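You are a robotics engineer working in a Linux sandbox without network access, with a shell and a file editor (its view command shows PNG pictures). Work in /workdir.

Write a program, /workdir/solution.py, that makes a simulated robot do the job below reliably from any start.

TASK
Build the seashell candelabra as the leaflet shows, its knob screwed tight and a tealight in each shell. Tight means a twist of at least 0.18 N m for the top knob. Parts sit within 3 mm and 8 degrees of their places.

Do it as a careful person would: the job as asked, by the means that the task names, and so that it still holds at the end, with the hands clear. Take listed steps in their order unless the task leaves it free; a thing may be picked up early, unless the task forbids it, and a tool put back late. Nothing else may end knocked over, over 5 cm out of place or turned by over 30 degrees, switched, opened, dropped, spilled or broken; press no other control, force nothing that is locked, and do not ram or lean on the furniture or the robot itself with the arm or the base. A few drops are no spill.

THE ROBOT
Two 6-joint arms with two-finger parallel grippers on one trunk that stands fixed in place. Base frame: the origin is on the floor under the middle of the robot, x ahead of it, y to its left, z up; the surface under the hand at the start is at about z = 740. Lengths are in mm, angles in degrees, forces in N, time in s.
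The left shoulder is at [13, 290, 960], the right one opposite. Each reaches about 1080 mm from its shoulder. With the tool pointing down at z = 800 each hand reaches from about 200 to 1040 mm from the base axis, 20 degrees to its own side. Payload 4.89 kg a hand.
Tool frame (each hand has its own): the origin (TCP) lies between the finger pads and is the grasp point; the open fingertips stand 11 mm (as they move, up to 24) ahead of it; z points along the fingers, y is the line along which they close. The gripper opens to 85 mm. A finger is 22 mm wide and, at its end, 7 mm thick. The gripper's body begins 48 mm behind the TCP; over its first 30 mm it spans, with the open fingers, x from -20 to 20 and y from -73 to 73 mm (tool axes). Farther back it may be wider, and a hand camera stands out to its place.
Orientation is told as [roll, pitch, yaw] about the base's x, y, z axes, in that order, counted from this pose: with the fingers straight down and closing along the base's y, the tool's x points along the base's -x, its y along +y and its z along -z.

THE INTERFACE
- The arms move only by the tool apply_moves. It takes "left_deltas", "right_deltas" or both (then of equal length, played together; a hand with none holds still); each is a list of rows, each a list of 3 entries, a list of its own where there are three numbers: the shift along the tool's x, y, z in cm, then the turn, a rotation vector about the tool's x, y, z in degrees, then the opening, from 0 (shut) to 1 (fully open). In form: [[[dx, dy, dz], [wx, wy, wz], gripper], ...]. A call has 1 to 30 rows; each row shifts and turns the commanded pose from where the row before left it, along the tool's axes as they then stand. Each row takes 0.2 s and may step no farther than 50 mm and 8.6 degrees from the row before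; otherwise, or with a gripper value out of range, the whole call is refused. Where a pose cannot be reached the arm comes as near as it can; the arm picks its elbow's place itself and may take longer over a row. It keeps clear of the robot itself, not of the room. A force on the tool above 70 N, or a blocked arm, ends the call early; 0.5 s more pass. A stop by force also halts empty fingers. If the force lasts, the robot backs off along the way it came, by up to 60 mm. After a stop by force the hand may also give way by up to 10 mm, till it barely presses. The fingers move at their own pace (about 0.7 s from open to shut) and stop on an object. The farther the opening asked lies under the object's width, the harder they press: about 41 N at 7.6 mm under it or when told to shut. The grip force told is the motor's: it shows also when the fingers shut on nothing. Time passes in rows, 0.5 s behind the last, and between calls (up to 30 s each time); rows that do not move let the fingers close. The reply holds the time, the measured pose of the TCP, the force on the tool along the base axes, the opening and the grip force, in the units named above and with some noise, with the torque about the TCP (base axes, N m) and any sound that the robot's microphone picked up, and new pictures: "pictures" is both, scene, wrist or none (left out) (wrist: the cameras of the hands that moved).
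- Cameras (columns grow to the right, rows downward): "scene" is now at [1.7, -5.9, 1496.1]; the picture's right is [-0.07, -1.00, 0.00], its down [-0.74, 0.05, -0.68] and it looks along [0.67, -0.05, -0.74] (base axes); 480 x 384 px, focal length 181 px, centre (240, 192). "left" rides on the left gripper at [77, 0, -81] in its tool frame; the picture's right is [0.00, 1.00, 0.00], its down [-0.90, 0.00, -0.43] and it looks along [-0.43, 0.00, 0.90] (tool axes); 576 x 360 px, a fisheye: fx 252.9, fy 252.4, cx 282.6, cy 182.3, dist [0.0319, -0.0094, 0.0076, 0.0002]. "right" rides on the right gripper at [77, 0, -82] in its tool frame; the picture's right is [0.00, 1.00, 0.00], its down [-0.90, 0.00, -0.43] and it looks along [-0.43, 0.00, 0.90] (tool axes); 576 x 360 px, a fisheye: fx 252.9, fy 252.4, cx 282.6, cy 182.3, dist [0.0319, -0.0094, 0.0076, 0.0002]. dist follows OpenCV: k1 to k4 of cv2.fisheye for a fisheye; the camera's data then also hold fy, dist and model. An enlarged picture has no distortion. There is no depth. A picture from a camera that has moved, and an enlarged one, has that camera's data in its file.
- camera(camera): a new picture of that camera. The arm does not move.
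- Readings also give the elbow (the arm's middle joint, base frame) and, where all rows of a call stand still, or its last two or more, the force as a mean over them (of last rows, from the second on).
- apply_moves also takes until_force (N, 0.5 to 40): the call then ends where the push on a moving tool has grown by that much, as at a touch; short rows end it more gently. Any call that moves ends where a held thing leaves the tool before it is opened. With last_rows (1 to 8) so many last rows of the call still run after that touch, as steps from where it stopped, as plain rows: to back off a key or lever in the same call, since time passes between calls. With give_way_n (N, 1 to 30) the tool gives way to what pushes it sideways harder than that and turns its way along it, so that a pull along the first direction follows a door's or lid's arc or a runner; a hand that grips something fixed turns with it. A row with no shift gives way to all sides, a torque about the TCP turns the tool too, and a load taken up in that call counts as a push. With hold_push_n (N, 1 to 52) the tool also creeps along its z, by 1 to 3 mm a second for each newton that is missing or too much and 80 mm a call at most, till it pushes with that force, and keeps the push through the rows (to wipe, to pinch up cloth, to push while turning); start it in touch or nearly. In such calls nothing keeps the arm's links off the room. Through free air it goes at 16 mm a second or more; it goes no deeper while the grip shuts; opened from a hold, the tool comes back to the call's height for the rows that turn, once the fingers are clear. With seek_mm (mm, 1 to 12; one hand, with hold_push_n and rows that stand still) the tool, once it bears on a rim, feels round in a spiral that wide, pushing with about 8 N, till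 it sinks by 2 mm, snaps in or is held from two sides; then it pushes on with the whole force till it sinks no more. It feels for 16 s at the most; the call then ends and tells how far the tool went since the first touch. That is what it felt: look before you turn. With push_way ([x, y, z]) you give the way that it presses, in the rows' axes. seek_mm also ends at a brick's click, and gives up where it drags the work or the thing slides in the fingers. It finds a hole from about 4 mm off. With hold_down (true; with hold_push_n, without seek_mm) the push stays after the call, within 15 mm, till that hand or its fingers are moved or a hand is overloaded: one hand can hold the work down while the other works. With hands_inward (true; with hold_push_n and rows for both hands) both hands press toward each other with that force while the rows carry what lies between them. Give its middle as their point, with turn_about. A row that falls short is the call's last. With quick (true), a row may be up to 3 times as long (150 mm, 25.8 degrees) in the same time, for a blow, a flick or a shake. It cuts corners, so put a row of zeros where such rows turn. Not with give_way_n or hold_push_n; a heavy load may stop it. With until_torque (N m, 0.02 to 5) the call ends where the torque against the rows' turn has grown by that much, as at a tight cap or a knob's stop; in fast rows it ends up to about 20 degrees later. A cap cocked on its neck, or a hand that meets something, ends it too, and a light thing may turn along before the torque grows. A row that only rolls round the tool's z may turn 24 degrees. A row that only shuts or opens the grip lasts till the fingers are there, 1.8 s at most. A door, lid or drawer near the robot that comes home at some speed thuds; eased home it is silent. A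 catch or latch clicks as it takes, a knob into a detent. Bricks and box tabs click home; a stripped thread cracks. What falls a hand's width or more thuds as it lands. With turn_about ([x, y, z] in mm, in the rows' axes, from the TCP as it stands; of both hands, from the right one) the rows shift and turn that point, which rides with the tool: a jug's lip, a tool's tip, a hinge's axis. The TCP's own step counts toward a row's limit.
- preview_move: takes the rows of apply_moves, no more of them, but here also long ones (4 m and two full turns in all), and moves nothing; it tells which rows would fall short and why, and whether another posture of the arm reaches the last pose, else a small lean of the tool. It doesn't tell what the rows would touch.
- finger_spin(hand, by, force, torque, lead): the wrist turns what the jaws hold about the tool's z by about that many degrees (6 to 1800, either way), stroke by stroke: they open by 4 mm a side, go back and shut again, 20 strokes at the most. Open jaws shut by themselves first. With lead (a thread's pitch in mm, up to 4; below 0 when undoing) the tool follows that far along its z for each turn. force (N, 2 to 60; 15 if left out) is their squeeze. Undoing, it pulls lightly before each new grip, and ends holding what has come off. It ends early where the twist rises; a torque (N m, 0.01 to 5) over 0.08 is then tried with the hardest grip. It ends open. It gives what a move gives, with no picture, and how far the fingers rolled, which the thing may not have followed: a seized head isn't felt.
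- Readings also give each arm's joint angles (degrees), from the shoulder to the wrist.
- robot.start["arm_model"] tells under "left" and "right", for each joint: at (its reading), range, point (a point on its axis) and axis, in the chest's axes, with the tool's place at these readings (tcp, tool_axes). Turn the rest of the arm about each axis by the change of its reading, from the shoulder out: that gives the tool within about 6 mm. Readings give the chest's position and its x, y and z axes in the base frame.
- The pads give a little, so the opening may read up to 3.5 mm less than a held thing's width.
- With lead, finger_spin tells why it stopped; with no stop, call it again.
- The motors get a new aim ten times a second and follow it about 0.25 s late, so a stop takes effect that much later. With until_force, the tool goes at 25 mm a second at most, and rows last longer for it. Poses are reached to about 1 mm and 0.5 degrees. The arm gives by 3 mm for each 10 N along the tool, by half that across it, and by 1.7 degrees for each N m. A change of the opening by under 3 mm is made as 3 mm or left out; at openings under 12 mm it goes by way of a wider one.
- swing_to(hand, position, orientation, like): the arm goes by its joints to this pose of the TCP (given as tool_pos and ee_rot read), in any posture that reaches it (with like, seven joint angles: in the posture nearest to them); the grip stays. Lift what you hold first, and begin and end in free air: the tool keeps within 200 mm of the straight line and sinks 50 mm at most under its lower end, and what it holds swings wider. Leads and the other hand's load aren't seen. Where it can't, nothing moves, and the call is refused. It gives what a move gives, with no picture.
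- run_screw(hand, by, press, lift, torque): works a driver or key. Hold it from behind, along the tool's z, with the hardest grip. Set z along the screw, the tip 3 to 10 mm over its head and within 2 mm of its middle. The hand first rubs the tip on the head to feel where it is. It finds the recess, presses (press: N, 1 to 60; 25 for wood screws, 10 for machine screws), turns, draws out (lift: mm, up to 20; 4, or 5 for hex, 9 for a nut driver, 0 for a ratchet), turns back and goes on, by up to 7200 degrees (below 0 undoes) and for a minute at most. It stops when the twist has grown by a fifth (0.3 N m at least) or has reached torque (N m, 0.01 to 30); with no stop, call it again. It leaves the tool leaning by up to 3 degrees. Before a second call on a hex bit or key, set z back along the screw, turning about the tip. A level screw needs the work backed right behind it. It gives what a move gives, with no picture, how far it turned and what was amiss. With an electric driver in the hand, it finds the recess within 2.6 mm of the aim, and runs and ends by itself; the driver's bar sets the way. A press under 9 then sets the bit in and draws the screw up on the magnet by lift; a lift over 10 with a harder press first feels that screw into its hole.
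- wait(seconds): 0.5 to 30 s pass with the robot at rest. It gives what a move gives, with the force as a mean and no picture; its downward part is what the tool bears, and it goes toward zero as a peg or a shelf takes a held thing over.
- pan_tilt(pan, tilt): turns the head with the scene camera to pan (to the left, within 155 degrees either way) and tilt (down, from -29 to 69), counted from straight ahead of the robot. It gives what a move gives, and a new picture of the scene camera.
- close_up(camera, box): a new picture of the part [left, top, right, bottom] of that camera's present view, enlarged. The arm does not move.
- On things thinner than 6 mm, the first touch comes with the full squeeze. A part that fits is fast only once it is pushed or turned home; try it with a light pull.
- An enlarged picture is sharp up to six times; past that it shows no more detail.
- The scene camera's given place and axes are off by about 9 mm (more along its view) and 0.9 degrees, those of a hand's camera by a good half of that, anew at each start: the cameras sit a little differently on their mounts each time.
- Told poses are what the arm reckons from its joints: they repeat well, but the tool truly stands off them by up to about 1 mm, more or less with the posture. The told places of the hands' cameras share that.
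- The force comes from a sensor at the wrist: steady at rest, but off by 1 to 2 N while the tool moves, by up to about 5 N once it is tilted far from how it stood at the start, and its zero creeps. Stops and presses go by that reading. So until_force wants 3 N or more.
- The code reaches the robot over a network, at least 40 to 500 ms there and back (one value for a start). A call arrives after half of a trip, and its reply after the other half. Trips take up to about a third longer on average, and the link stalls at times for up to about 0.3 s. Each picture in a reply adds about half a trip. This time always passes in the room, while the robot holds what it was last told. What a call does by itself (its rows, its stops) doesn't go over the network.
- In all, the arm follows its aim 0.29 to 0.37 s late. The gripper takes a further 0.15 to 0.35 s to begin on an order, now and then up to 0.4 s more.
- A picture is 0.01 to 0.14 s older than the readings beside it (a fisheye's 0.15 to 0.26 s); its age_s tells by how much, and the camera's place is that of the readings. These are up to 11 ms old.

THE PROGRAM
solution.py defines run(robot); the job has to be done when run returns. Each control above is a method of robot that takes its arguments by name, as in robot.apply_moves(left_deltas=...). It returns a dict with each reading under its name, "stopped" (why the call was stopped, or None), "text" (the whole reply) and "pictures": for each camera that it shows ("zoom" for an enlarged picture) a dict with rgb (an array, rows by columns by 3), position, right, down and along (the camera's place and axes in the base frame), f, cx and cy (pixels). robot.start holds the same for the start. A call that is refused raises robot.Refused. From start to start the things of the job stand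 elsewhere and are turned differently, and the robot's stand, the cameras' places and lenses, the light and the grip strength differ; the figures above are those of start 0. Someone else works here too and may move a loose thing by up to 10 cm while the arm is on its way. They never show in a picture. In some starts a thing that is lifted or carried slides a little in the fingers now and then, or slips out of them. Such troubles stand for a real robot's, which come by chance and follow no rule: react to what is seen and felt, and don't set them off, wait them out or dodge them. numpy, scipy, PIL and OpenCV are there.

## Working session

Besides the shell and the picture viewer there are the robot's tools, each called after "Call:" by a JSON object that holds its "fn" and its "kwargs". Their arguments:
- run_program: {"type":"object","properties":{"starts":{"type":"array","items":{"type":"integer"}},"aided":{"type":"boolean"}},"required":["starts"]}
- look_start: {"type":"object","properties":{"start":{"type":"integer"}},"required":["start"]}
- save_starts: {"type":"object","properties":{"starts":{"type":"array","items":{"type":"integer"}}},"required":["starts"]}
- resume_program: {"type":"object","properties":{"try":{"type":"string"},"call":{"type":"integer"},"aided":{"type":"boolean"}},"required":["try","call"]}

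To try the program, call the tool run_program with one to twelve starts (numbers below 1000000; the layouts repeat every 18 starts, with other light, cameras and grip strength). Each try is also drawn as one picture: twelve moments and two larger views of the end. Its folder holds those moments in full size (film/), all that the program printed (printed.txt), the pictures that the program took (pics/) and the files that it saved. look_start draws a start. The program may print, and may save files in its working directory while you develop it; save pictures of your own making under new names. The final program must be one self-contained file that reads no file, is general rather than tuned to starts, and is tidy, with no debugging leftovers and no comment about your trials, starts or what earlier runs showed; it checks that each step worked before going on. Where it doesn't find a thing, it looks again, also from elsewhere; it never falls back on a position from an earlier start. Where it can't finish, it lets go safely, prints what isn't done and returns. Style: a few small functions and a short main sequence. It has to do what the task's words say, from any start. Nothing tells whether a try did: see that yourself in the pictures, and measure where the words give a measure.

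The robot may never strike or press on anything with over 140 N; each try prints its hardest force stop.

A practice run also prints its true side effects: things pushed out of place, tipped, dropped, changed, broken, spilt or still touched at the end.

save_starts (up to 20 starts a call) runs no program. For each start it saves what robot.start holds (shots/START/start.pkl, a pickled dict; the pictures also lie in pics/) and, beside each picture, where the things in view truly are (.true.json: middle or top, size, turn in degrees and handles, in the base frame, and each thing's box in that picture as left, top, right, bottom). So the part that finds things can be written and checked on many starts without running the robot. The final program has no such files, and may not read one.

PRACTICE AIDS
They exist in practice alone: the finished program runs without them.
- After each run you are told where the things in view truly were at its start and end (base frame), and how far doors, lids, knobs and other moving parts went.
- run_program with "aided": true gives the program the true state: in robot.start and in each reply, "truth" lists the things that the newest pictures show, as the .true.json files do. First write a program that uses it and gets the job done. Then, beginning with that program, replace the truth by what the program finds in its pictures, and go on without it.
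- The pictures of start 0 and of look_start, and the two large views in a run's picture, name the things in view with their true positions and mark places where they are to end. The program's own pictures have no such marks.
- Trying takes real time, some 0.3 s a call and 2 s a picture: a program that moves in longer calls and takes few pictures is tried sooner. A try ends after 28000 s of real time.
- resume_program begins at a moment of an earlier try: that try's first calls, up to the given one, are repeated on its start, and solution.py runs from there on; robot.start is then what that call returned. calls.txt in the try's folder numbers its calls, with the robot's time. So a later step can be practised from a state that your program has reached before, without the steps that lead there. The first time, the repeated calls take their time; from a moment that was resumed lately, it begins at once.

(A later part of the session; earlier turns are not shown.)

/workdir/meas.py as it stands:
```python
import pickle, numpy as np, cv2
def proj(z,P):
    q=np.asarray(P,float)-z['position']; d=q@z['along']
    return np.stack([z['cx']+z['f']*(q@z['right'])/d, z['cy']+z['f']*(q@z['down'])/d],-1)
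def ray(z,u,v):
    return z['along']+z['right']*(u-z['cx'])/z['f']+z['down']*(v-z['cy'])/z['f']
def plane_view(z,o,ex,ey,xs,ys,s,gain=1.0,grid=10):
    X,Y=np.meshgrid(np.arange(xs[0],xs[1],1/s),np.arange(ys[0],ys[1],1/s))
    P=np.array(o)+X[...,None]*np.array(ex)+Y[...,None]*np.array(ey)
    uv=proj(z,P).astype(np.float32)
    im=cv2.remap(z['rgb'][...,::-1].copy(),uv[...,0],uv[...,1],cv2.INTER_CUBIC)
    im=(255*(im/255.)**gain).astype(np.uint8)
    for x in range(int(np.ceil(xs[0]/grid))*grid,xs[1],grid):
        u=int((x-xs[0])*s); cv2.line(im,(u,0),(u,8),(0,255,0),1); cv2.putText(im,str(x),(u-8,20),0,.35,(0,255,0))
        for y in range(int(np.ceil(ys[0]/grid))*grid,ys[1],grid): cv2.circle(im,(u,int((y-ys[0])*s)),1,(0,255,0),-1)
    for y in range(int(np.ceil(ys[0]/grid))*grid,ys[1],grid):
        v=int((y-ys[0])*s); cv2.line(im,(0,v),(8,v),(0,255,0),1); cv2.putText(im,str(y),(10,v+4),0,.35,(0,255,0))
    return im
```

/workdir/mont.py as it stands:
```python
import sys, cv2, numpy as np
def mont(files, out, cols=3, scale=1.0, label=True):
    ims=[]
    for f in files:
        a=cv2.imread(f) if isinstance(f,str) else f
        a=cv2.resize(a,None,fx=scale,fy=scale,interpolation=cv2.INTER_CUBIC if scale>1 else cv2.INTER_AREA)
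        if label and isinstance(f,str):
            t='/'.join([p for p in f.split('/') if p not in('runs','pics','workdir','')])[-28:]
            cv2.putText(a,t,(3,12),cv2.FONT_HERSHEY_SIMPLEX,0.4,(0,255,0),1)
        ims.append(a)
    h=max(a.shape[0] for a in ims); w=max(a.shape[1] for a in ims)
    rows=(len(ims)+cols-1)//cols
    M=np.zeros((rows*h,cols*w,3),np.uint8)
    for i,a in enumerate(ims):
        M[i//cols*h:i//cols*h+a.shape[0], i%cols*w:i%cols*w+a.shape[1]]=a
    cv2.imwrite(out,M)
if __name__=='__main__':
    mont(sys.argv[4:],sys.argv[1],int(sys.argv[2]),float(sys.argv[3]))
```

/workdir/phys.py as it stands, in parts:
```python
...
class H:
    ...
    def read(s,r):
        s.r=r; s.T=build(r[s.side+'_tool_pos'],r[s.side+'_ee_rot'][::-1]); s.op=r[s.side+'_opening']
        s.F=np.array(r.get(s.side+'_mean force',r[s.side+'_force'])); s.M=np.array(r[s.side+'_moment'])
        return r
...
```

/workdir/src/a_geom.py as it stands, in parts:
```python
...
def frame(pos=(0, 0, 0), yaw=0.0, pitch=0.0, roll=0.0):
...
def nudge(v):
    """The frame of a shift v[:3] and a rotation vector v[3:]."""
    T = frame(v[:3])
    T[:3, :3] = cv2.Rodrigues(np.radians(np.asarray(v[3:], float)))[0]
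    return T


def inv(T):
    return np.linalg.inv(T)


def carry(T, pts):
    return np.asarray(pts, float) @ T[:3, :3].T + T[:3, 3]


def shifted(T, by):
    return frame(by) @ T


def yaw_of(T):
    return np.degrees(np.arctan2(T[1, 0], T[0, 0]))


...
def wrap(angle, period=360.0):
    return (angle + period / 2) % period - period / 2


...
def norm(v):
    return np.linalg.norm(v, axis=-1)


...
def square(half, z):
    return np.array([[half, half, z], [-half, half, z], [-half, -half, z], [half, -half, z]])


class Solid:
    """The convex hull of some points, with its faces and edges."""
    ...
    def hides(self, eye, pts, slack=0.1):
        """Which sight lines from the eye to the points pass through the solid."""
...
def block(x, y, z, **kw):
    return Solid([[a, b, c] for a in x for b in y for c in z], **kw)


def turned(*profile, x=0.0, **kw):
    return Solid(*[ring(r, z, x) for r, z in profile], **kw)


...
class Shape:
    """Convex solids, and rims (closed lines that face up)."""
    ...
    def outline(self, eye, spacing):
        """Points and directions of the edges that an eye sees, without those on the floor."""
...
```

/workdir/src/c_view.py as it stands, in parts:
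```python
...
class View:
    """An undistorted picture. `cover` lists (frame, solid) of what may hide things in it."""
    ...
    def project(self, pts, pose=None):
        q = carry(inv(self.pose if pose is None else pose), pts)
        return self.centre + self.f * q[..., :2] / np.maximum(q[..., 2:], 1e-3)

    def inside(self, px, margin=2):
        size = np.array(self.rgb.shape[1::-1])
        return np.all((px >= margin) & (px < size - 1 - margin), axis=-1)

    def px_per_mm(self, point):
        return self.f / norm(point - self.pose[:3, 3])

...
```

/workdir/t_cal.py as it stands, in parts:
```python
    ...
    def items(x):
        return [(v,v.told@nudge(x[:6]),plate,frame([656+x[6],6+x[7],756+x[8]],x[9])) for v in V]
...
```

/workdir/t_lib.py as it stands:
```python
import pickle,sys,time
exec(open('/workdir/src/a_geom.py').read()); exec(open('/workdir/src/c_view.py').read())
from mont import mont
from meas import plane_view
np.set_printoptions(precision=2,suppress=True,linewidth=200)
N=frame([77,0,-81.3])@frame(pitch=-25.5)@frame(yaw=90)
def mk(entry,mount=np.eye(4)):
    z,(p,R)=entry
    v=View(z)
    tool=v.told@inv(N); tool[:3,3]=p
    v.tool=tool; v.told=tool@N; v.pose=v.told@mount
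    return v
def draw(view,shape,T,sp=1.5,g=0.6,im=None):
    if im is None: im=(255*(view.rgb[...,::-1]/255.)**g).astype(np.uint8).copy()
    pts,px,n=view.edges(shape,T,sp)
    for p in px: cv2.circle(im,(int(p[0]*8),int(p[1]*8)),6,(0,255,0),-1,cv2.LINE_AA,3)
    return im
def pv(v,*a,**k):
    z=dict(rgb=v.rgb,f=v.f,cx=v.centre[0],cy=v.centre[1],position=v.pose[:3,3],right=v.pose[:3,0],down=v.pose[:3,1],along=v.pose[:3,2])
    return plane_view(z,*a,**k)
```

View /workdir/tmp/a.png

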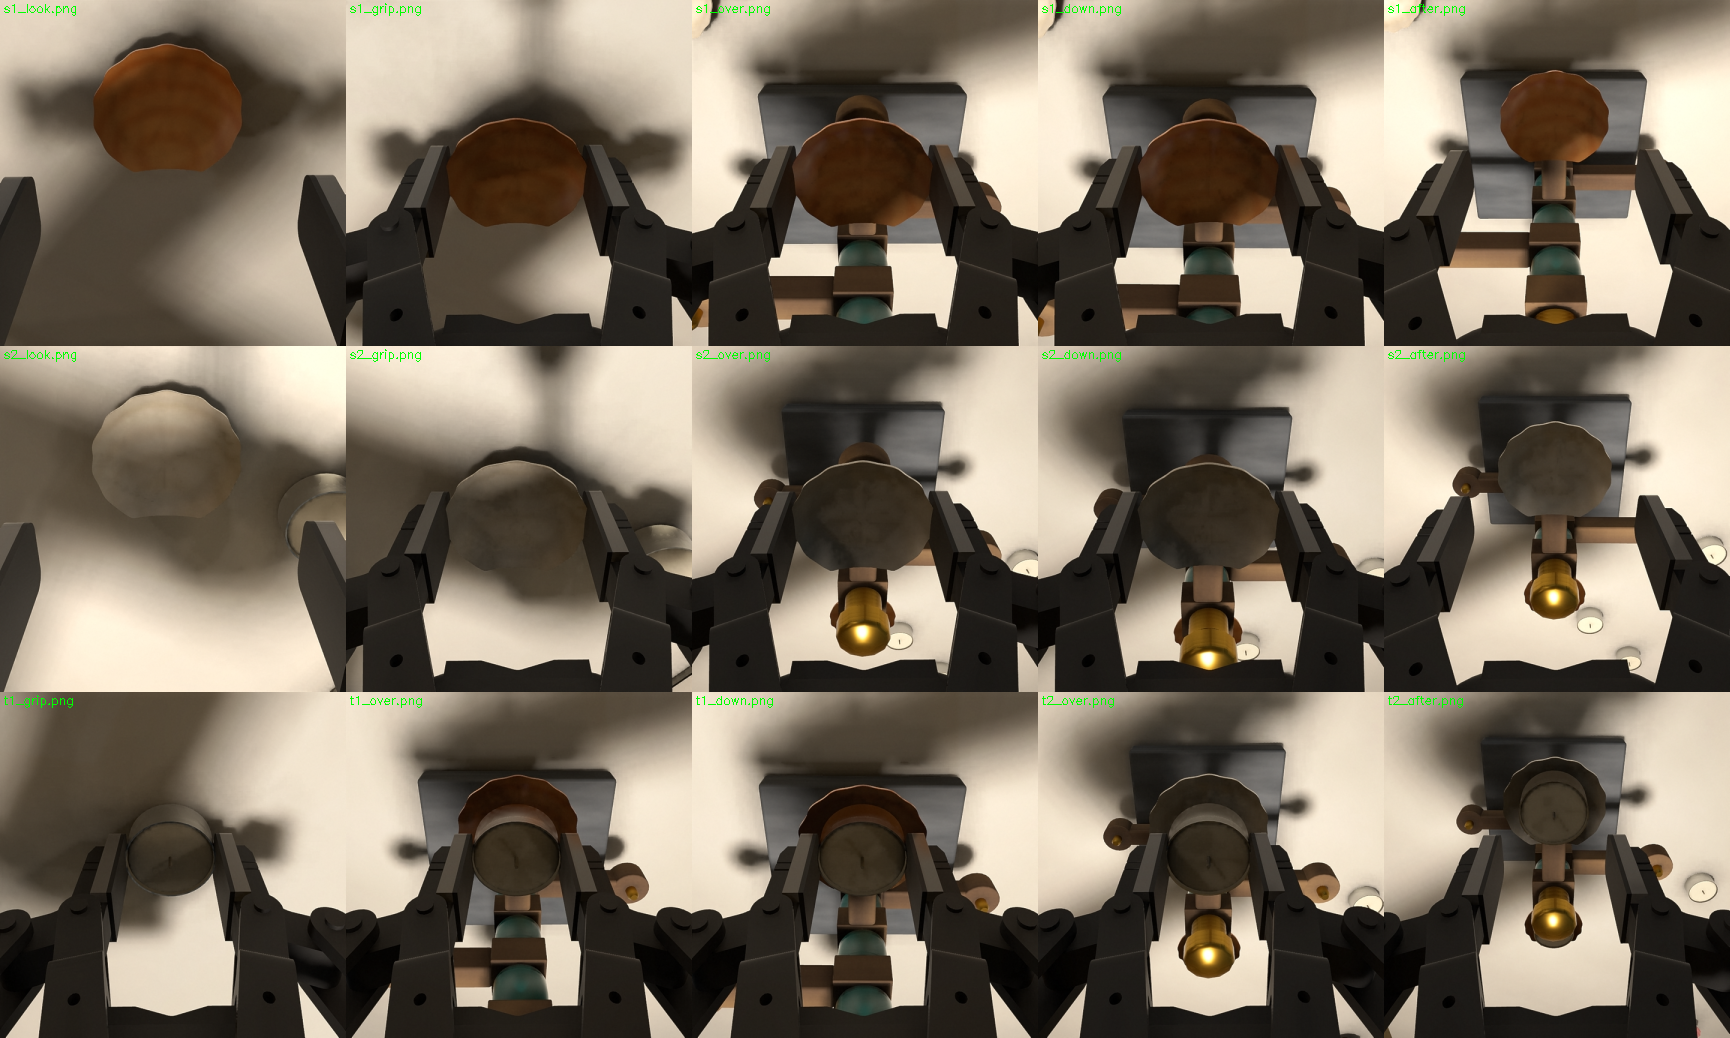

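```bash
cd /workdir
cat > tmp/v4.py <<'E'
import sys,glob; sys.path.insert(0,'/workdir')
from t_lib import *
ims=[]
for k in range(18):
    L=pickle.load(open(glob.glob(f'runs/00[89]_start{k}/log.pkl')[0],'rb'))
    ims.append(L['scene']['rgb'][20:300,40:440,::-1].copy())
mont(ims,'tmp/a.png',5,1.0)
E
python3 tmp/v4.py
```

```text
(no output)
```

View /workdir/tmp/a.png

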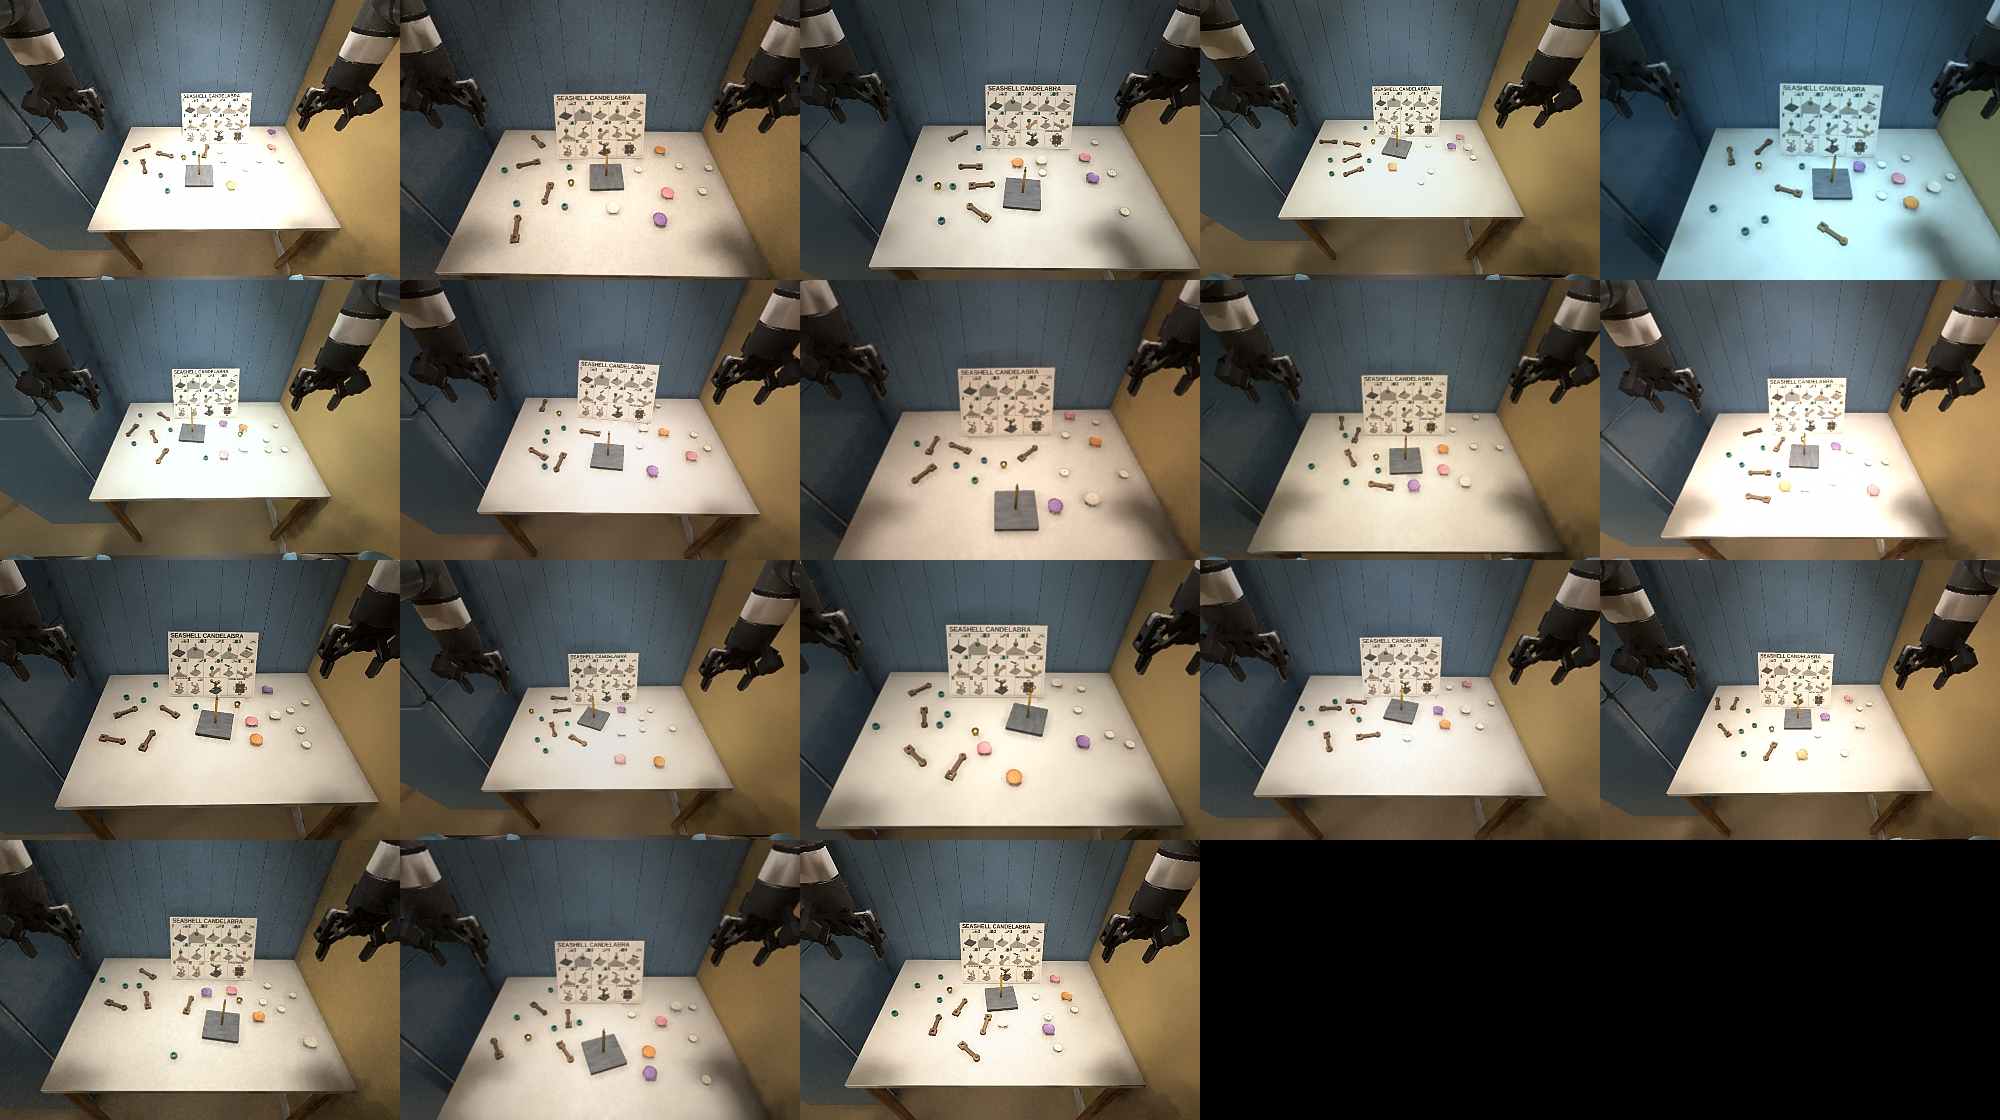

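```bash
cd /workdir; cat > tmp/v5.py <<'E'
import sys,glob; sys.path.insert(0,'/workdir')
from t_lib import *
ims=[]
for k in range(18):
    L=pickle.load(open(glob.glob(f'runs/00[89]_start{k}/log.pkl')[0],'rb'))
    vs=[View(L[f'tile{i}{j}']) for i in (0,1) for j in range(3)]
    ts=[t for t in L['truth'] if t['name']=='shell dish']+[t for t in L['truth'] if t['name']=='tealight'][:3]
    for t in ts:
        P=np.array(t['centre'])
        v=max([v for v in vs if v.inside(v.project(P),20)],key=lambda v:v.f)
        u=v.project(P); r=int(55*v.px_per_mm(P))
        ims.append(cv2.resize(cv2.getRectSubPix(v.rgb,(2*r,2*r),tuple(map(float,u)))[...,::-1],(90,90),interpolation=cv2.INTER_CUBIC))
mont(ims,'tmp/a.png',21,1.0)
E
python3 tmp/v5.py
```

```text
(no output)
```

View /workdir/tmp/a.png

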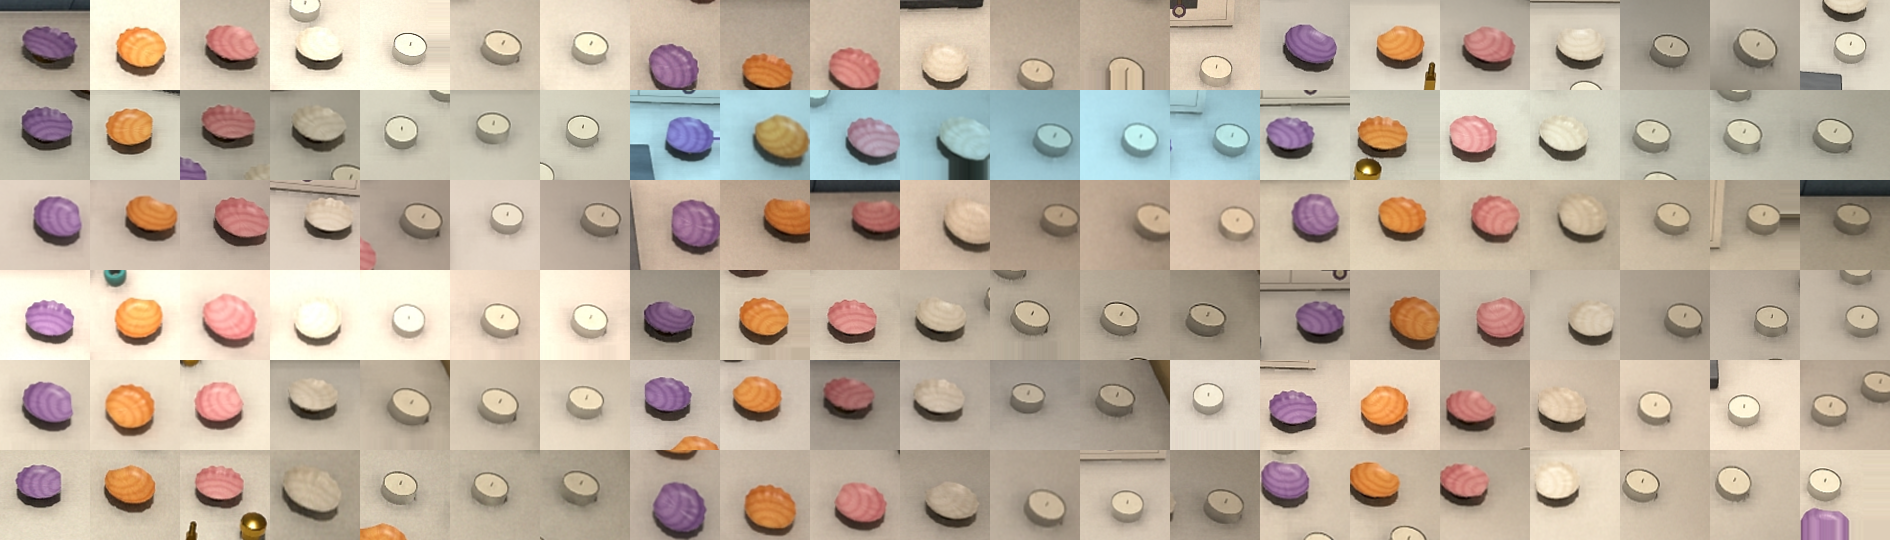

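```bash
cd /workdir; cat t_cal3.py
```

```text
exec(open('t_cal.py').read().split("if __name__")[0])
from scipy.optimize import least_squares
V=[View(L[f'cal{k}'][0]) for k in range(8)]
V2=[View(L[f'tip{k}'][0]) for k in range(8)]
tips=np.array([(270,264),(269,266),(257,242),(255,243),(277,307),(282,327),(272,309),(265,225)])/.7
cor={0:[(133,272),(290,272),(117,103),(311,103)],1:[(135,272),(291,272),(117,102),(312,102)],7:[(132,113),(294,114),(135,270),(291,272)],5:[(131,268),(296,266)]}
def res(x):
    T=frame([656+x[6],6+x[7],740],x[9]); out=[]
    for v,t in zip(V2,tips): out+=list(v.project(carry(T,[0,0,173+x[8]]),v.told@nudge(x[:6]))-t)
    for k,cs in cor.items():
        p=V[k].project(carry(T,square(75,18+x[10])),V[k].told@nudge(x[:6]))
        for c in np.array(cs)/.7: out+=list(p[norm(p-c).argmin()]-c)
    return np.array(out)
r=least_squares(res,np.zeros(11)); print(r.x); print(r.fun)
for k in range(8): print(L[f'cal{k}'][1][0], V[k].f, V[k].centre, V2[k].f,V2[k].centre, (inv(np.r_[np.c_[L[f'cal{k}'][1][1],L[f'cal{k}'][1][0]],[[0,0,0,1]]])@V[k].told)[:3,[2,3]].T.ravel())
pickle.dump(r.x,open('tmp/cal0.pkl','wb'))
```

```bash
cd /workdir; cat > src/c_view.py <<'E'


# ---------------------------------------------------------------- pictures and edge fitting

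def slopes(image):
    image = cv2.GaussianBlur(image, (0, 0), 0.9)
    return [cv2.Sobel(image, -1, *d, scale=1 / 8) for d in ((1, 0), (0, 1))]


def told_pose(pic):
    T = frame(pic["position"])
    T[:3, :3] = Rotation.from_matrix(np.column_stack([pic["right"], pic["down"], pic["along"]])).as_matrix()
    return T


class View:
    """An undistorted picture. `cover` lists (frame, solid) of what may hide things in it."""

    def __init__(self, pic, pose, cover=()):
        self.f, self.centre = pic["f"], np.array([pic["cx"], pic["cy"]]) - 0.5
        self.rgb, self.size = pic["rgb"], np.array(pic["rgb"].shape[1::-1])
        self.pose, self.cover = pose, list(cover)
        self.log = np.log(self.rgb.astype(np.float32) + 12)
        self.slope, self.maps = slopes(self.log), {}

    def project(self, pts, pose=None):
        q = carry(inv(self.pose if pose is None else pose), pts)
        return self.centre + self.f * q[..., :2] / np.maximum(q[..., 2:], 1e-3)

    def inside(self, px):
        return np.all((px >= 2) & (px < self.size - 3), axis=-1)

    def sees(self, pts):
        seen = self.inside(self.project(pts))
        for F, solid in self.cover:
            back = inv(F)
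            seen[seen] = ~solid.hides(carry(back, self.pose[:3, 3]), carry(back, pts[seen]))
        return seen

    def px_per_mm(self, point):
        return self.f / max(carry(inv(self.pose), point)[2], 1)

    def edges(self, shape, T, spacing):
        """The shape's visible edge points (in its own frame), their pixels, normals and share of all."""
        pts, along = shape.outline(carry(inv(T), self.pose[:3, 3]), spacing)
        seen = self.sees(carry(T, pts))
        pts, along = pts[seen], along[seen]
        px = self.project(carry(T, pts))
        tangent = self.project(carry(T, pts + 0.1 * along)) - px
        return pts, px, tangent[:, ::-1] * [1, -1] / (norm(tangent)[:, None] + 1e-9), seen.sum() / max(len(seen), 1)

    def clarity(self, shrink):
        """For eight directions, how clear an edge lies at or next to each pixel of the shrunk picture."""
        if shrink not in self.maps:
            gx, gy = slopes(cv2.resize(self.log, None, fx=1 / shrink, fy=1 / shrink, interpolation=cv2.INTER_AREA))
            g = np.array([norm(gx * np.cos(a) + gy * np.sin(a)) for a in np.arange(8) * np.pi / 8], np.float32)
            g = np.maximum(g - 1.5 * np.roll(g, 4, axis=0) - 0.004, 0)
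            self.maps[shrink] = np.array([cv2.GaussianBlur(m / (m + 0.02), (0, 0), 0.7) for m in g])
        return self.maps[shrink]

    def match(self, shape, T, shifts=np.zeros((1, 3)), grain=1.0):
        """How well (0 to 1) the shape lies on edges at each of the shifts, to about `grain` mm."""
        pts, _, normal, share = self.edges(shape, T, 2.5 * grain)
        if len(pts) == 0:
            return np.zeros(len(shifts))
        shrink = 1.4 ** max(round(np.log(grain * self.px_per_mm(T[:3, 3])) / np.log(1.4)), 0)
        maps = self.clarity(shrink)
        px = ((self.project(carry(T, pts) + shifts[:, None]) + 0.5) / shrink).astype(int)
        way = np.round(np.arctan2(normal[:, 1], normal[:, 0]) * 8 / np.pi).astype(int) % 8
        hits = maps[way, np.clip(px[..., 1], 0, maps.shape[1] - 1), np.clip(px[..., 0], 0, maps.shape[2] - 1)]
        return hits.mean(axis=1) * min(share / 0.5, 1)

    def search(self, shape, T, shifts, turns=(0,), grain=1.0):
        """The best match among shifts and turns about the frame's z, and its frame."""
        scores = np.array([self.match(shape, T @ frame(yaw=a), shifts, grain) for a in turns])
        i, k = np.unravel_index(scores.argmax(), scores.shape)
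        return scores[i, k], shifted(T, shifts[k]) @ frame(yaw=turns[i])

    def snap(self, px, normal, reach):
        """For each pixel, the offset along its normal to the best edge within reach, and if there is one."""
        if len(px) == 0:
            return np.zeros(0), np.zeros(0, bool)
        t = np.arange(-np.ceil(reach) - 1, np.ceil(reach) + 1.1, 0.5)
        line = (px[:, None] + t[:, None] * normal[:, None]).astype(np.float32)
        gx, gy = (cv2.remap(g, line[..., 0], line[..., 1], cv2.INTER_LINEAR) for g in self.slope)
        g = ndimage.gaussian_filter1d(norm(gx * normal[:, :1, None] + gy * normal[:, 1:, None]), 1.0, axis=1)
        a, b, c = g[:, :-2], g[:, 1:-1], g[:, 2:]
        worth = np.where((b >= a) & (b > c) & (b > FAINTEST_EDGE), np.sqrt(b), 0) * np.exp(-(t[1:-1] / reach) ** 2)
        rows, k = np.arange(len(px)), worth.argmax(axis=1)
        a, b, c = a[rows, k], b[rows, k], c[rows, k]
        return t[k + 1] + 0.25 * (a - c) / np.minimum(a - 2 * b + c, -1e-9), worth[rows, k] > 0


FAINTEST_EDGE = 0.012


def fit_edges(items, prior, reaches, x0=None, spacing=1.5):
    """Fits parameters so that shapes lie on the pictures' edges.

    items(x) lists (view, camera pose, shape, frame); prior is how far each parameter may stray;
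    reaches are the search widths in mm. Returns the parameters and the share of edges that match.
    """
    prior = np.asarray(prior, float)
    x = np.zeros(len(prior)) if x0 is None else np.array(x0, float)
    for reach in reaches:
        marks, widths, total = [], [], 0
        for view, pose, shape, T in items(x):
            view.pose = pose
            pts, px, normal, _ = view.edges(shape, T, spacing)
            width = max(reach * view.px_per_mm(T[:3, 3]), 1.5)
            offset, found = view.snap(px, normal, width)
            marks.append((pts[found], (px + offset[:, None] * normal)[found], normal[found]))
            widths.append(np.full(found.sum(), width))
            total += len(pts)
        widths = np.concatenate(widths)

        def misses(x):
            return np.concatenate([np.sum((view.project(carry(T, pts), pose) - px) * normal, axis=1)
                                   for (view, pose, _, T), (pts, px, normal) in zip(items(x), marks)]) / widths

        miss = misses(x)
        J = np.column_stack([(misses(x + d) - miss) / 0.01 for d in 0.01 * np.eye(len(x))])
        step = np.zeros(len(x))
        for scale in (1.0, 0.6, 0.4, 0.3, 0.3):
            w = 1 / (scale ** 2 + (miss + J @ step) ** 2)
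            step = -np.linalg.solve(J.T * w @ J + np.diag(prior ** -2), J.T * w @ miss + x / prior ** 2)
        x = x + step
    return x, np.sum(np.abs(miss + J @ step) < 0.6) / max(total, 20)
E
cat >> src/a_geom.py <<'E'


def grid(*axes):
    return np.stack(np.meshgrid(*axes, indexing="ij"), axis=-1).reshape(-1, len(axes)).astype(float)


def around(reach, step):
    """Level shifts of up to `reach` each way."""
    ticks = np.arange(-reach, reach + 1e-6, step)
    return grid(ticks, ticks, [0])
E
cat > src/b_models.py <<'E'


# ---------------------------------------------------------------- the hand's shape (tool frame)

def finger_tip(opening):
    return np.sqrt(57.15 ** 2 - (opening / 2 - 6.3) ** 2) - 33


def finger_solids(opening):
    """The two pads, and what else of the fingers the hand's camera sees."""
    tip, half, pads, rest = finger_tip(opening), opening / 2, [], []
    profile = [(11, -37.5), (11, -4.5), (9.7, -1.3), (6.5, 0)]
    for s in (1, -1):
        pads.append(Solid([[e * x, s * (half + y), tip + z] for x, z in profile for e in (1, -1) for y in (0.3, 6.7)]))
        rest.append(Solid(grid([-8, 8], s * (half + np.array([6.7, 13])), [tip - 5]),
                          grid([-15, 15], s * (half + np.array([7, 24])), [tip - 37]), drawn=False))
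        rest.append(Solid(grid([-20, 20], s * (half + np.array([0, 32])), [tip - 37.5]),
                          grid([-20, 20], [s * 8, s * 73], [-70]), drawn=False))
    return pads, rest + [block((-37, 37), (-37, 37), (-80, -52), drawn=False)]


# ---------------------------------------------------------------- the parts (z = 0 is their underside)

TABLE = 740.0
PLATE_TOP, POST_TOP = 22, 173
BASE = Shape([Solid(square(75, 2), square(75, 19.5), square(72.5, PLATE_TOP)),
              Solid(square(5, PLATE_TOP), square(5, 154.8), square(3, 159.3)),
              turned((2.9, 159.3), (2.9, POST_TOP))], floor=3)
E
cat > t_lib.py <<'E'
import pickle,sys,time,glob
for f in sorted(glob.glob('/workdir/src/[a-f]_*.py')): exec(compile(open(f).read(),f,'exec'))
from mont import mont
from meas import plane_view
np.set_printoptions(precision=2,suppress=True,linewidth=200)
N=frame([77,0,-81.3])@frame(pitch=-25.5)@frame(yaw=90)
def load(k): return pickle.load(open(glob.glob(f'/workdir/runs/00[89]_start{k}/log.pkl')[0],'rb'))
def mk(entry,mount=N,op=None):
    z,(p,R)=entry
    tool=frame(p); tool[:3,:3]=R
    v=View(z,tool@mount); v.tool=tool
    if op is not None:
        v.pads,rest=finger_solids(op); v.cover=[(tool,s) for s in v.pads+rest]
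    return v
def draw(view,shape,T,sp=1.5,g=0.6,im=None,col=(0,255,0)):
    if im is None: im=(255*(view.rgb[...,::-1]/255.)**g).astype(np.uint8).copy()
    pts,px,n,_=view.edges(shape,T,sp)
    for p in px: cv2.circle(im,(int(p[0]*8),int(p[1]*8)),6,col,-1,cv2.LINE_AA,3)
    return im
def pv(v,*a,**k):
    z=dict(rgb=v.rgb,f=v.f,cx=v.centre[0],cy=v.centre[1],position=v.pose[:3,3],right=v.pose[:3,0],down=v.pose[:3,1],along=v.pose[:3,2])
    return plane_view(z,*a,**k)
E
cat > tmp/c1.py <<'E'
import sys; sys.path.insert(0,'/workdir')
from t_lib import *
def calib(views,B):
    shifts=grid(*[np.arange(-16,16.1,2)]*3)
    score=sum(v.match(Shape(v.pads,floor=-99),v.tool,shifts@v.tool[:3,:3].T,grain=1.2) for v in views)
    M=shifted(N,-shifts[score.argmax()])
    x,q=fit_edges(lambda x:[(v,v.tool@M@nudge(x),Shape(v.pads,floor=-99),v.tool) for v in views],[3,3,3,.1,.1,.1],(1.5,1,.7))
    M=M@nudge(x)
    s,B=views[0].search(BASE,B,around(30,2.5),np.arange(-6,7,2),grain=2.5)
    x,q2=fit_edges(lambda x:[(v,v.tool@M@nudge(x[:6]),shape,T) for v in views for shape,T in ((Shape(v.pads,floor=-99),v.tool),(BASE,B@frame([*x[6:8],0],x[8])))],[3,3,3,1,1,1,5,5,3],(6,4,2.5,1.5,1,.7))
    return M@nudge(x[:6]),B@frame([*x[6:8],0],x[8]),(score.max()/3,q,s,q2)
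if __name__=='__main__':
  out={}; ims=[]
  for k in range(18):
    L=load(k); b=[t for t in L['truth'] if t['name']=='candelabra base'][0]
    for h in ('left','right'):
        t0=time.time()
        views=[mk(L[f'{h}_cal{i}'],op=L[f'{h}_cal{i}_op']) for i in range(3)]
        B0=frame([b['centre'][0]+12,b['centre'][1]-15,740],b['yaw']+2)
        M,B,q=calib(views,B0); D=inv(N)@M
        out[k,h]=M
        print(k,h,'mount',D[:3,3],Rotation.from_matrix(D[:3,:3]).as_rotvec(degrees=True),'base err',B[:2,3]-b['centre'][:2],round(wrap(yaw_of(B)-b['yaw']),1),np.array(q),round(time.time()-t0,1))
        if k in (0,) : ims+=[draw(v,Shape(v.pads,floor=-99),v.tool,im=draw(v,BASE,B,3)) for v in views]
  pickle.dump(out,open('tmp/mounts.pkl','wb')); mont(ims,'tmp/a.png',3,1)
E
python3 tmp/c1.py
```

```text
0 left mount [-10.82   3.21   9.64] [ 0.54  0.28 -0.87] base err [-1.36  1.58] 1.1 [0.72 0.93 0.74 0.6 ] 0.5
0 right mount [-0.17  0.87 -5.56] [-0.13  0.36  0.11] base err [-0.9 -0.4] -0.5 [0.71 0.97 0.76 0.62] 0.5
1 left mount [-5.23 -0.34 -4.95] [-0.03 -0.05  0.3 ] base err [-1.37  0.29] -0.2 [0.71 0.97 0.73 0.56] 0.4
1 right mount [-3.71 -5.63 -1.08] [ 0.45  0.75 -0.37] base err [-1.77  0.24] 0.8 [0.69 0.92 0.74 0.61] 0.4
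2 left mount [-4.04  5.19  3.03] [ 0.15  1.03 -0.54] base err [-0.9  0.3] 1.6 [0.7  0.97 0.75 0.62] 0.4
2 right mount [2.97 0.29 3.42] [ 0.08 -0.59 -0.66] base err [-2.18 -0.21] 0.7 [0.68 0.97 0.73 0.64] 0.4
3 left mount [ 2.61  2.38 -0.02] [-0.32 -0.37 -0.7 ] base err [-0.15 -0.28] -0.5 [0.72 0.96 0.76 0.7 ] 0.4
3 right mount [ 6.51 -1.95  6.16] [-0.06 -0.18 -0.18] base err [-0.15  0.09] -0.2 [0.73 0.95 0.69 0.59] 0.4
4 left mount [-0.42 -5.78  0.09] [ 0.29  0.37 -0.29] base err [-0.28  1.09] 0.3 [0.73 0.96 0.72 0.66] 0.4
4 right mount [-2.3  -0.48  7.28] [-0.54 -0.45 -0.14] base err [-2.14  0.14] 0.1 [0.73 0.94 0.73 0.67] 0.4
5 left mount [-2.94  4.65  5.64] [-0.16  0.11 -0.45] base err [-0.74  1.25] 0.8 [0.71 0.93 0.75 0.57] 0.4
5 right mount [-6.2  -3.76 -0.27] [-0.17  1.03 -1.06] base err [-1.74 -0.25] 1.7 [0.71 0.93 0.65 0.62] 0.4
6 left mount [ 2.26  0.7  13.64] [ 0.35 -0.16  0.19] base err [-0.12 -0.64] -0.7 [0.73 0.97 0.73 0.71] 0.4
6 right mount [ 1.11 -4.76  8.61] [-0.25 -0.51 -0.42] base err [-0.74 -0.1 ] -0.0 [0.71 0.97 0.75 0.56] 0.4
7 left mount [-4.27  7.8  17.67] [ 0.6   0.56 -1.29] base err [-0.09  1.82] 0.7 [0.73 0.99 0.73 0.66] 0.4
7 right mount [-8.16  2.2  -4.5 ] [ 0.18  0.49 -0.94] base err [-1.   -0.26] 0.7 [0.72 0.95 0.76 0.6 ] 0.4
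8 left mount [-1.8   0.83  3.41] [-0.05  0.34  0.28] base err [-0.91  0.51] 0.0 [0.72 0.64 0.74 0.6 ] 0.5
8 right mount [ 4.75 -2.65  3.16] [ 0.2   0.59 -0.74] base err [-1.84  0.41] 0.4 [0.7  0.97 0.72 0.66] 0.4
9 left mount [ 9.48 -1.47  3.13] [ 0.01 -0.37  0.25] base err [-1.97 -0.15] 0.4 [0.71 0.94 0.74 0.61] 0.4
9 right mount [-2.98 -6.56 12.32] [-0.22  0.59 -0.73] base err [-1.6  -1.58] 0.9 [0.71 0.94 0.72 0.61] 0.4
10 left mount [ 5.88 -1.52  7.45] [ 0.56 -0.15 -0.85] base err [-1.5   1.12] -0.1 [0.73 0.94 0.76 0.63] 0.4
10 right mount [-3.64  0.22 10.66] [ 0.04 -0.72  1.08] base err [-0.   -0.13] -1.5 [0.73 0.96 0.71 0.55] 0.4
11 left mount [-8.88  1.22  4.41] [ 0.31  1.12 -0.52] base err [-0.69 -0.04] 0.5 [0.69 0.96 0.76 0.66] 0.4
11 right mount [2.09 2.47 3.09] [ 0.38 -0.47 -0.12] base err [-0.95 -0.63] -0.1 [0.71 0.94 0.67 0.64] 0.4
12 left mount [-0.36  1.59  0.04] [ 0.11 -0.15  0.01] base err [-0.26  0.13] 0.3 [0.7  0.9  0.73 0.71] 0.4
12 right mount [ 0.45 -4.87  8.31] [-0.25 -0.37  0.12] base err [-0.59  0.22] 0.0 [0.74 0.95 0.73 0.61] 0.4
13 left mount [ 3.88 -5.61 10.75] [-0.03  0.11 -0.02] base err [-0.04 -1.  ] -0.3 [0.74 0.96 0.75 0.71] 0.4
13 right mount [ 0.34 -0.95 -3.25] [-0.06 -0.57  0.63] base err [-0.47 -0.75] -1.0 [0.74 0.96 0.73 0.58] 0.4
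14 left mount [-1.29  6.13 11.15] [-0.11  0.23 -0.64] base err [-1.56  2.  ] 1.6 [0.72 0.97 0.75 0.6 ] 0.4
14 right mount [-3.5  -5.49  3.18] [ 0.1   0.31 -1.15] base err [-0.41  0.06] 1.3 [0.72 0.94 0.72 0.61] 0.4
15 left mount [ 3.   -9.35  9.6 ] [-0.23  0.24  0.33] base err [-0.57  0.19] -0.1 [0.72 0.98 0.77 0.55] 0.4
15 right mount [-2.6  -0.02 -5.39] [ 0.47 -0.1   0.9 ] base err [-0.07 -0.21] -0.4 [0.73 0.97 0.7  0.66] 0.4
16 left mount [ 7.85  3.56 -8.97] [ 0.11 -0.6   0.93] base err [-1.52 -0.14] -1.0 [0.71 0.97 0.73 0.66] 0.4
16 right mount [ 0.78 -0.09  7.44] [ 0.52  0.17 -0.37] base err [-1.53  0.98] 0.3 [0.71 0.97 0.76 0.66] 0.4
17 left mount [-2.44  1.95  4.56] [-0.04  0.21 -0.36] base err [-0.44  0.7 ] 1.0 [0.72 0.95 0.7  0.56] 0.4
17 right mount [3.24 0.08 8.07] [ 0.04  0.67 -0.88] base err [-1.21 -0.26] 1.2 [0.7  0.88 0.73 0.64] 0.4
```

View /workdir/tmp/a.png

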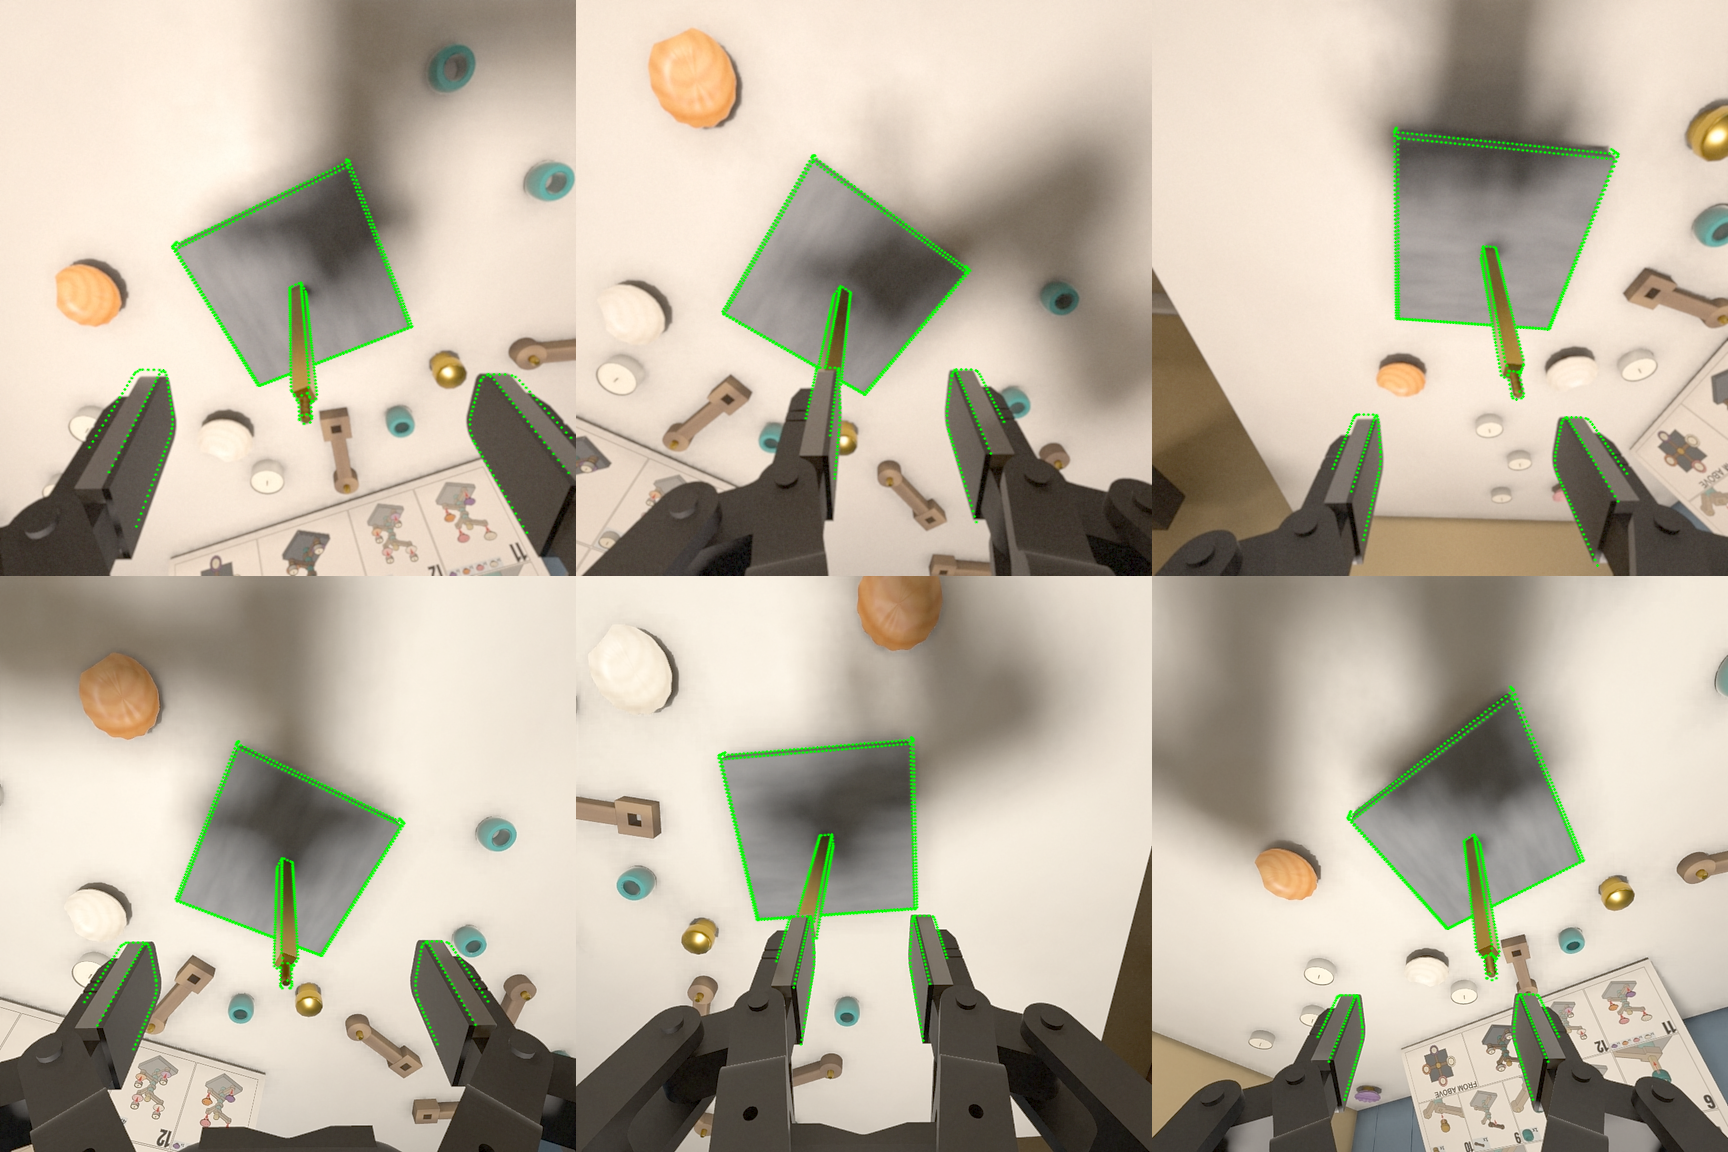

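```bash
cd /workdir; python3 - <<'E'
s=open('src/c_view.py').read()
s=s.replace("""        self.log = np.log(self.rgb.astype(np.float32) + 12)
        self.slope, self.maps = slopes(self.log), {}
""","""        level = self.rgb.astype(np.float32) + 12
        self.log, self.slope, self.maps = np.log(level), slopes(level), {}
        self.level = cv2.GaussianBlur(level, (0, 0), 4)
""")
s=s.replace("""        gx, gy = (cv2.remap(g, line[..., 0], line[..., 1], cv2.INTER_LINEAR) for g in self.slope)
        g = ndimage.gaussian_filter1d(norm(gx * normal[:, :1, None] + gy * normal[:, 1:, None]), 1.0, axis=1)
""","""        gx, gy, level = (cv2.remap(g, line[..., 0], line[..., 1], cv2.INTER_LINEAR) for g in (*self.slope, self.level))
        g = norm((gx * normal[:, :1, None] + gy * normal[:, 1:, None]) / level.mean(axis=1, keepdims=True))
        g = ndimage.gaussian_filter1d(g, 1.0, axis=1)
""")
open('src/c_view.py','w').write(s)
E
python3 tmp/c1.py | awk 'NR<=12'
cat > tmp/c2.py <<'E'
import sys; sys.path.insert(0,'/workdir')
from t_lib import *
M=pickle.load(open('tmp/mounts.pkl','rb'))
ims=[]
L=load(3); h='left'
b=[t for t in L['truth'] if t['name']=='candelabra base'][0]; B=frame([*b['centre'][:2],740],b['yaw'])
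def big(v,items,c,r=60,s=5):
    c=np.array(c); im=cv2.resize(cv2.getRectSubPix((255*(v.rgb[...,::-1]/255.)**.5).astype(np.uint8),(2*r+1,2*r+1),tuple(map(float,c))),None,fx=s,fy=s,interpolation=cv2.INTER_CUBIC)
    for sh,T in items:
        for p in v.edges(sh,T,1.5)[1]: cv2.circle(im,tuple(((p-c+r+.5)*s).astype(int)),1,(0,255,0),-1)
    return im
for i in range(3):
    v=mk(L[f'{h}_cal{i}'],M[3,h],L[f'{h}_cal{i}_op']); op=L[f'{h}_cal{i}_op']; print(op)
    it=[(Shape(v.pads,floor=-99),v.tool),(BASE,B)]
    ims+=[big(v,it,v.project(carry(v.tool,[5,-op/2-4,3])),70,4),big(v,it,v.project(carry(B,[0,0,130])),70,4),big(v,it,v.project(carry(B,[-65,65,10])),70,4)]
mont(ims,'tmp/a.png',3,1)
E
python3 tmp/c2.py
```

```text
0 left mount [-10.4    3.1    9.85] [ 0.53  0.14 -0.59] base err [-1.24  1.27] 0.8 [0.72 0.93 0.73 0.63] 0.5
0 right mount [ 0.03  1.42 -8.18] [-0.09  0.16  0.72] base err [ 0.24 -0.98] -1.0 [0.71 0.96 0.76 0.69] 0.4
1 left mount [-5.5  -0.07 -5.01] [ 0.03 -0.02  0.28] base err [-1.45  0.22] -0.1 [0.71 0.96 0.73 0.57] 0.4
1 right mount [-3.43 -4.28 -0.58] [ 0.69  0.64 -0.2 ] base err [-1.54  0.08] 0.6 [0.69 0.91 0.73 0.65] 0.4
2 left mount [-3.35  4.65  2.92] [0.03 0.76 0.06] base err [-0.58 -0.35] 0.8 [0.7  0.98 0.75 0.64] 0.4
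2 right mount [2.86 0.41 3.21] [ 0.09 -0.55 -0.68] base err [-2.2  -0.13] 0.8 [0.68 0.96 0.73 0.65] 0.4
3 left mount [1.37 3.61 0.97] [-0.07 -0.09 -1.06] base err [-0.64  0.06] -0.0 [0.72 0.95 0.76 0.67] 0.4
3 right mount [ 6.22 -1.55  5.59] [ 0.02 -0.11 -0.38] base err [-0.3  0.3] -0.0 [0.73 0.94 0.69 0.59] 0.3
4 left mount [-0.39 -6.08  0.06] [ 0.24  0.35 -0.24] base err [-0.26  1.02] 0.3 [0.73 0.96 0.72 0.66] 0.3
4 right mount [-1.93 -0.52  7.34] [-0.56 -0.58  0.05] base err [-1.94  0.1 ] -0.1 [0.73 0.94 0.72 0.67] 0.3
5 left mount [-2.39  4.92  5.92] [-0.09 -0.02 -0.33] base err [-0.81  1.21] 0.6 [0.71 0.94 0.75 0.58] 0.3
5 right mount [-5.54 -3.86  0.18] [-0.17  0.77 -0.67] base err [-1.28 -0.52] 1.2 [0.71 0.93 0.66 0.61] 0.4
85.1
33.6
59.5
```

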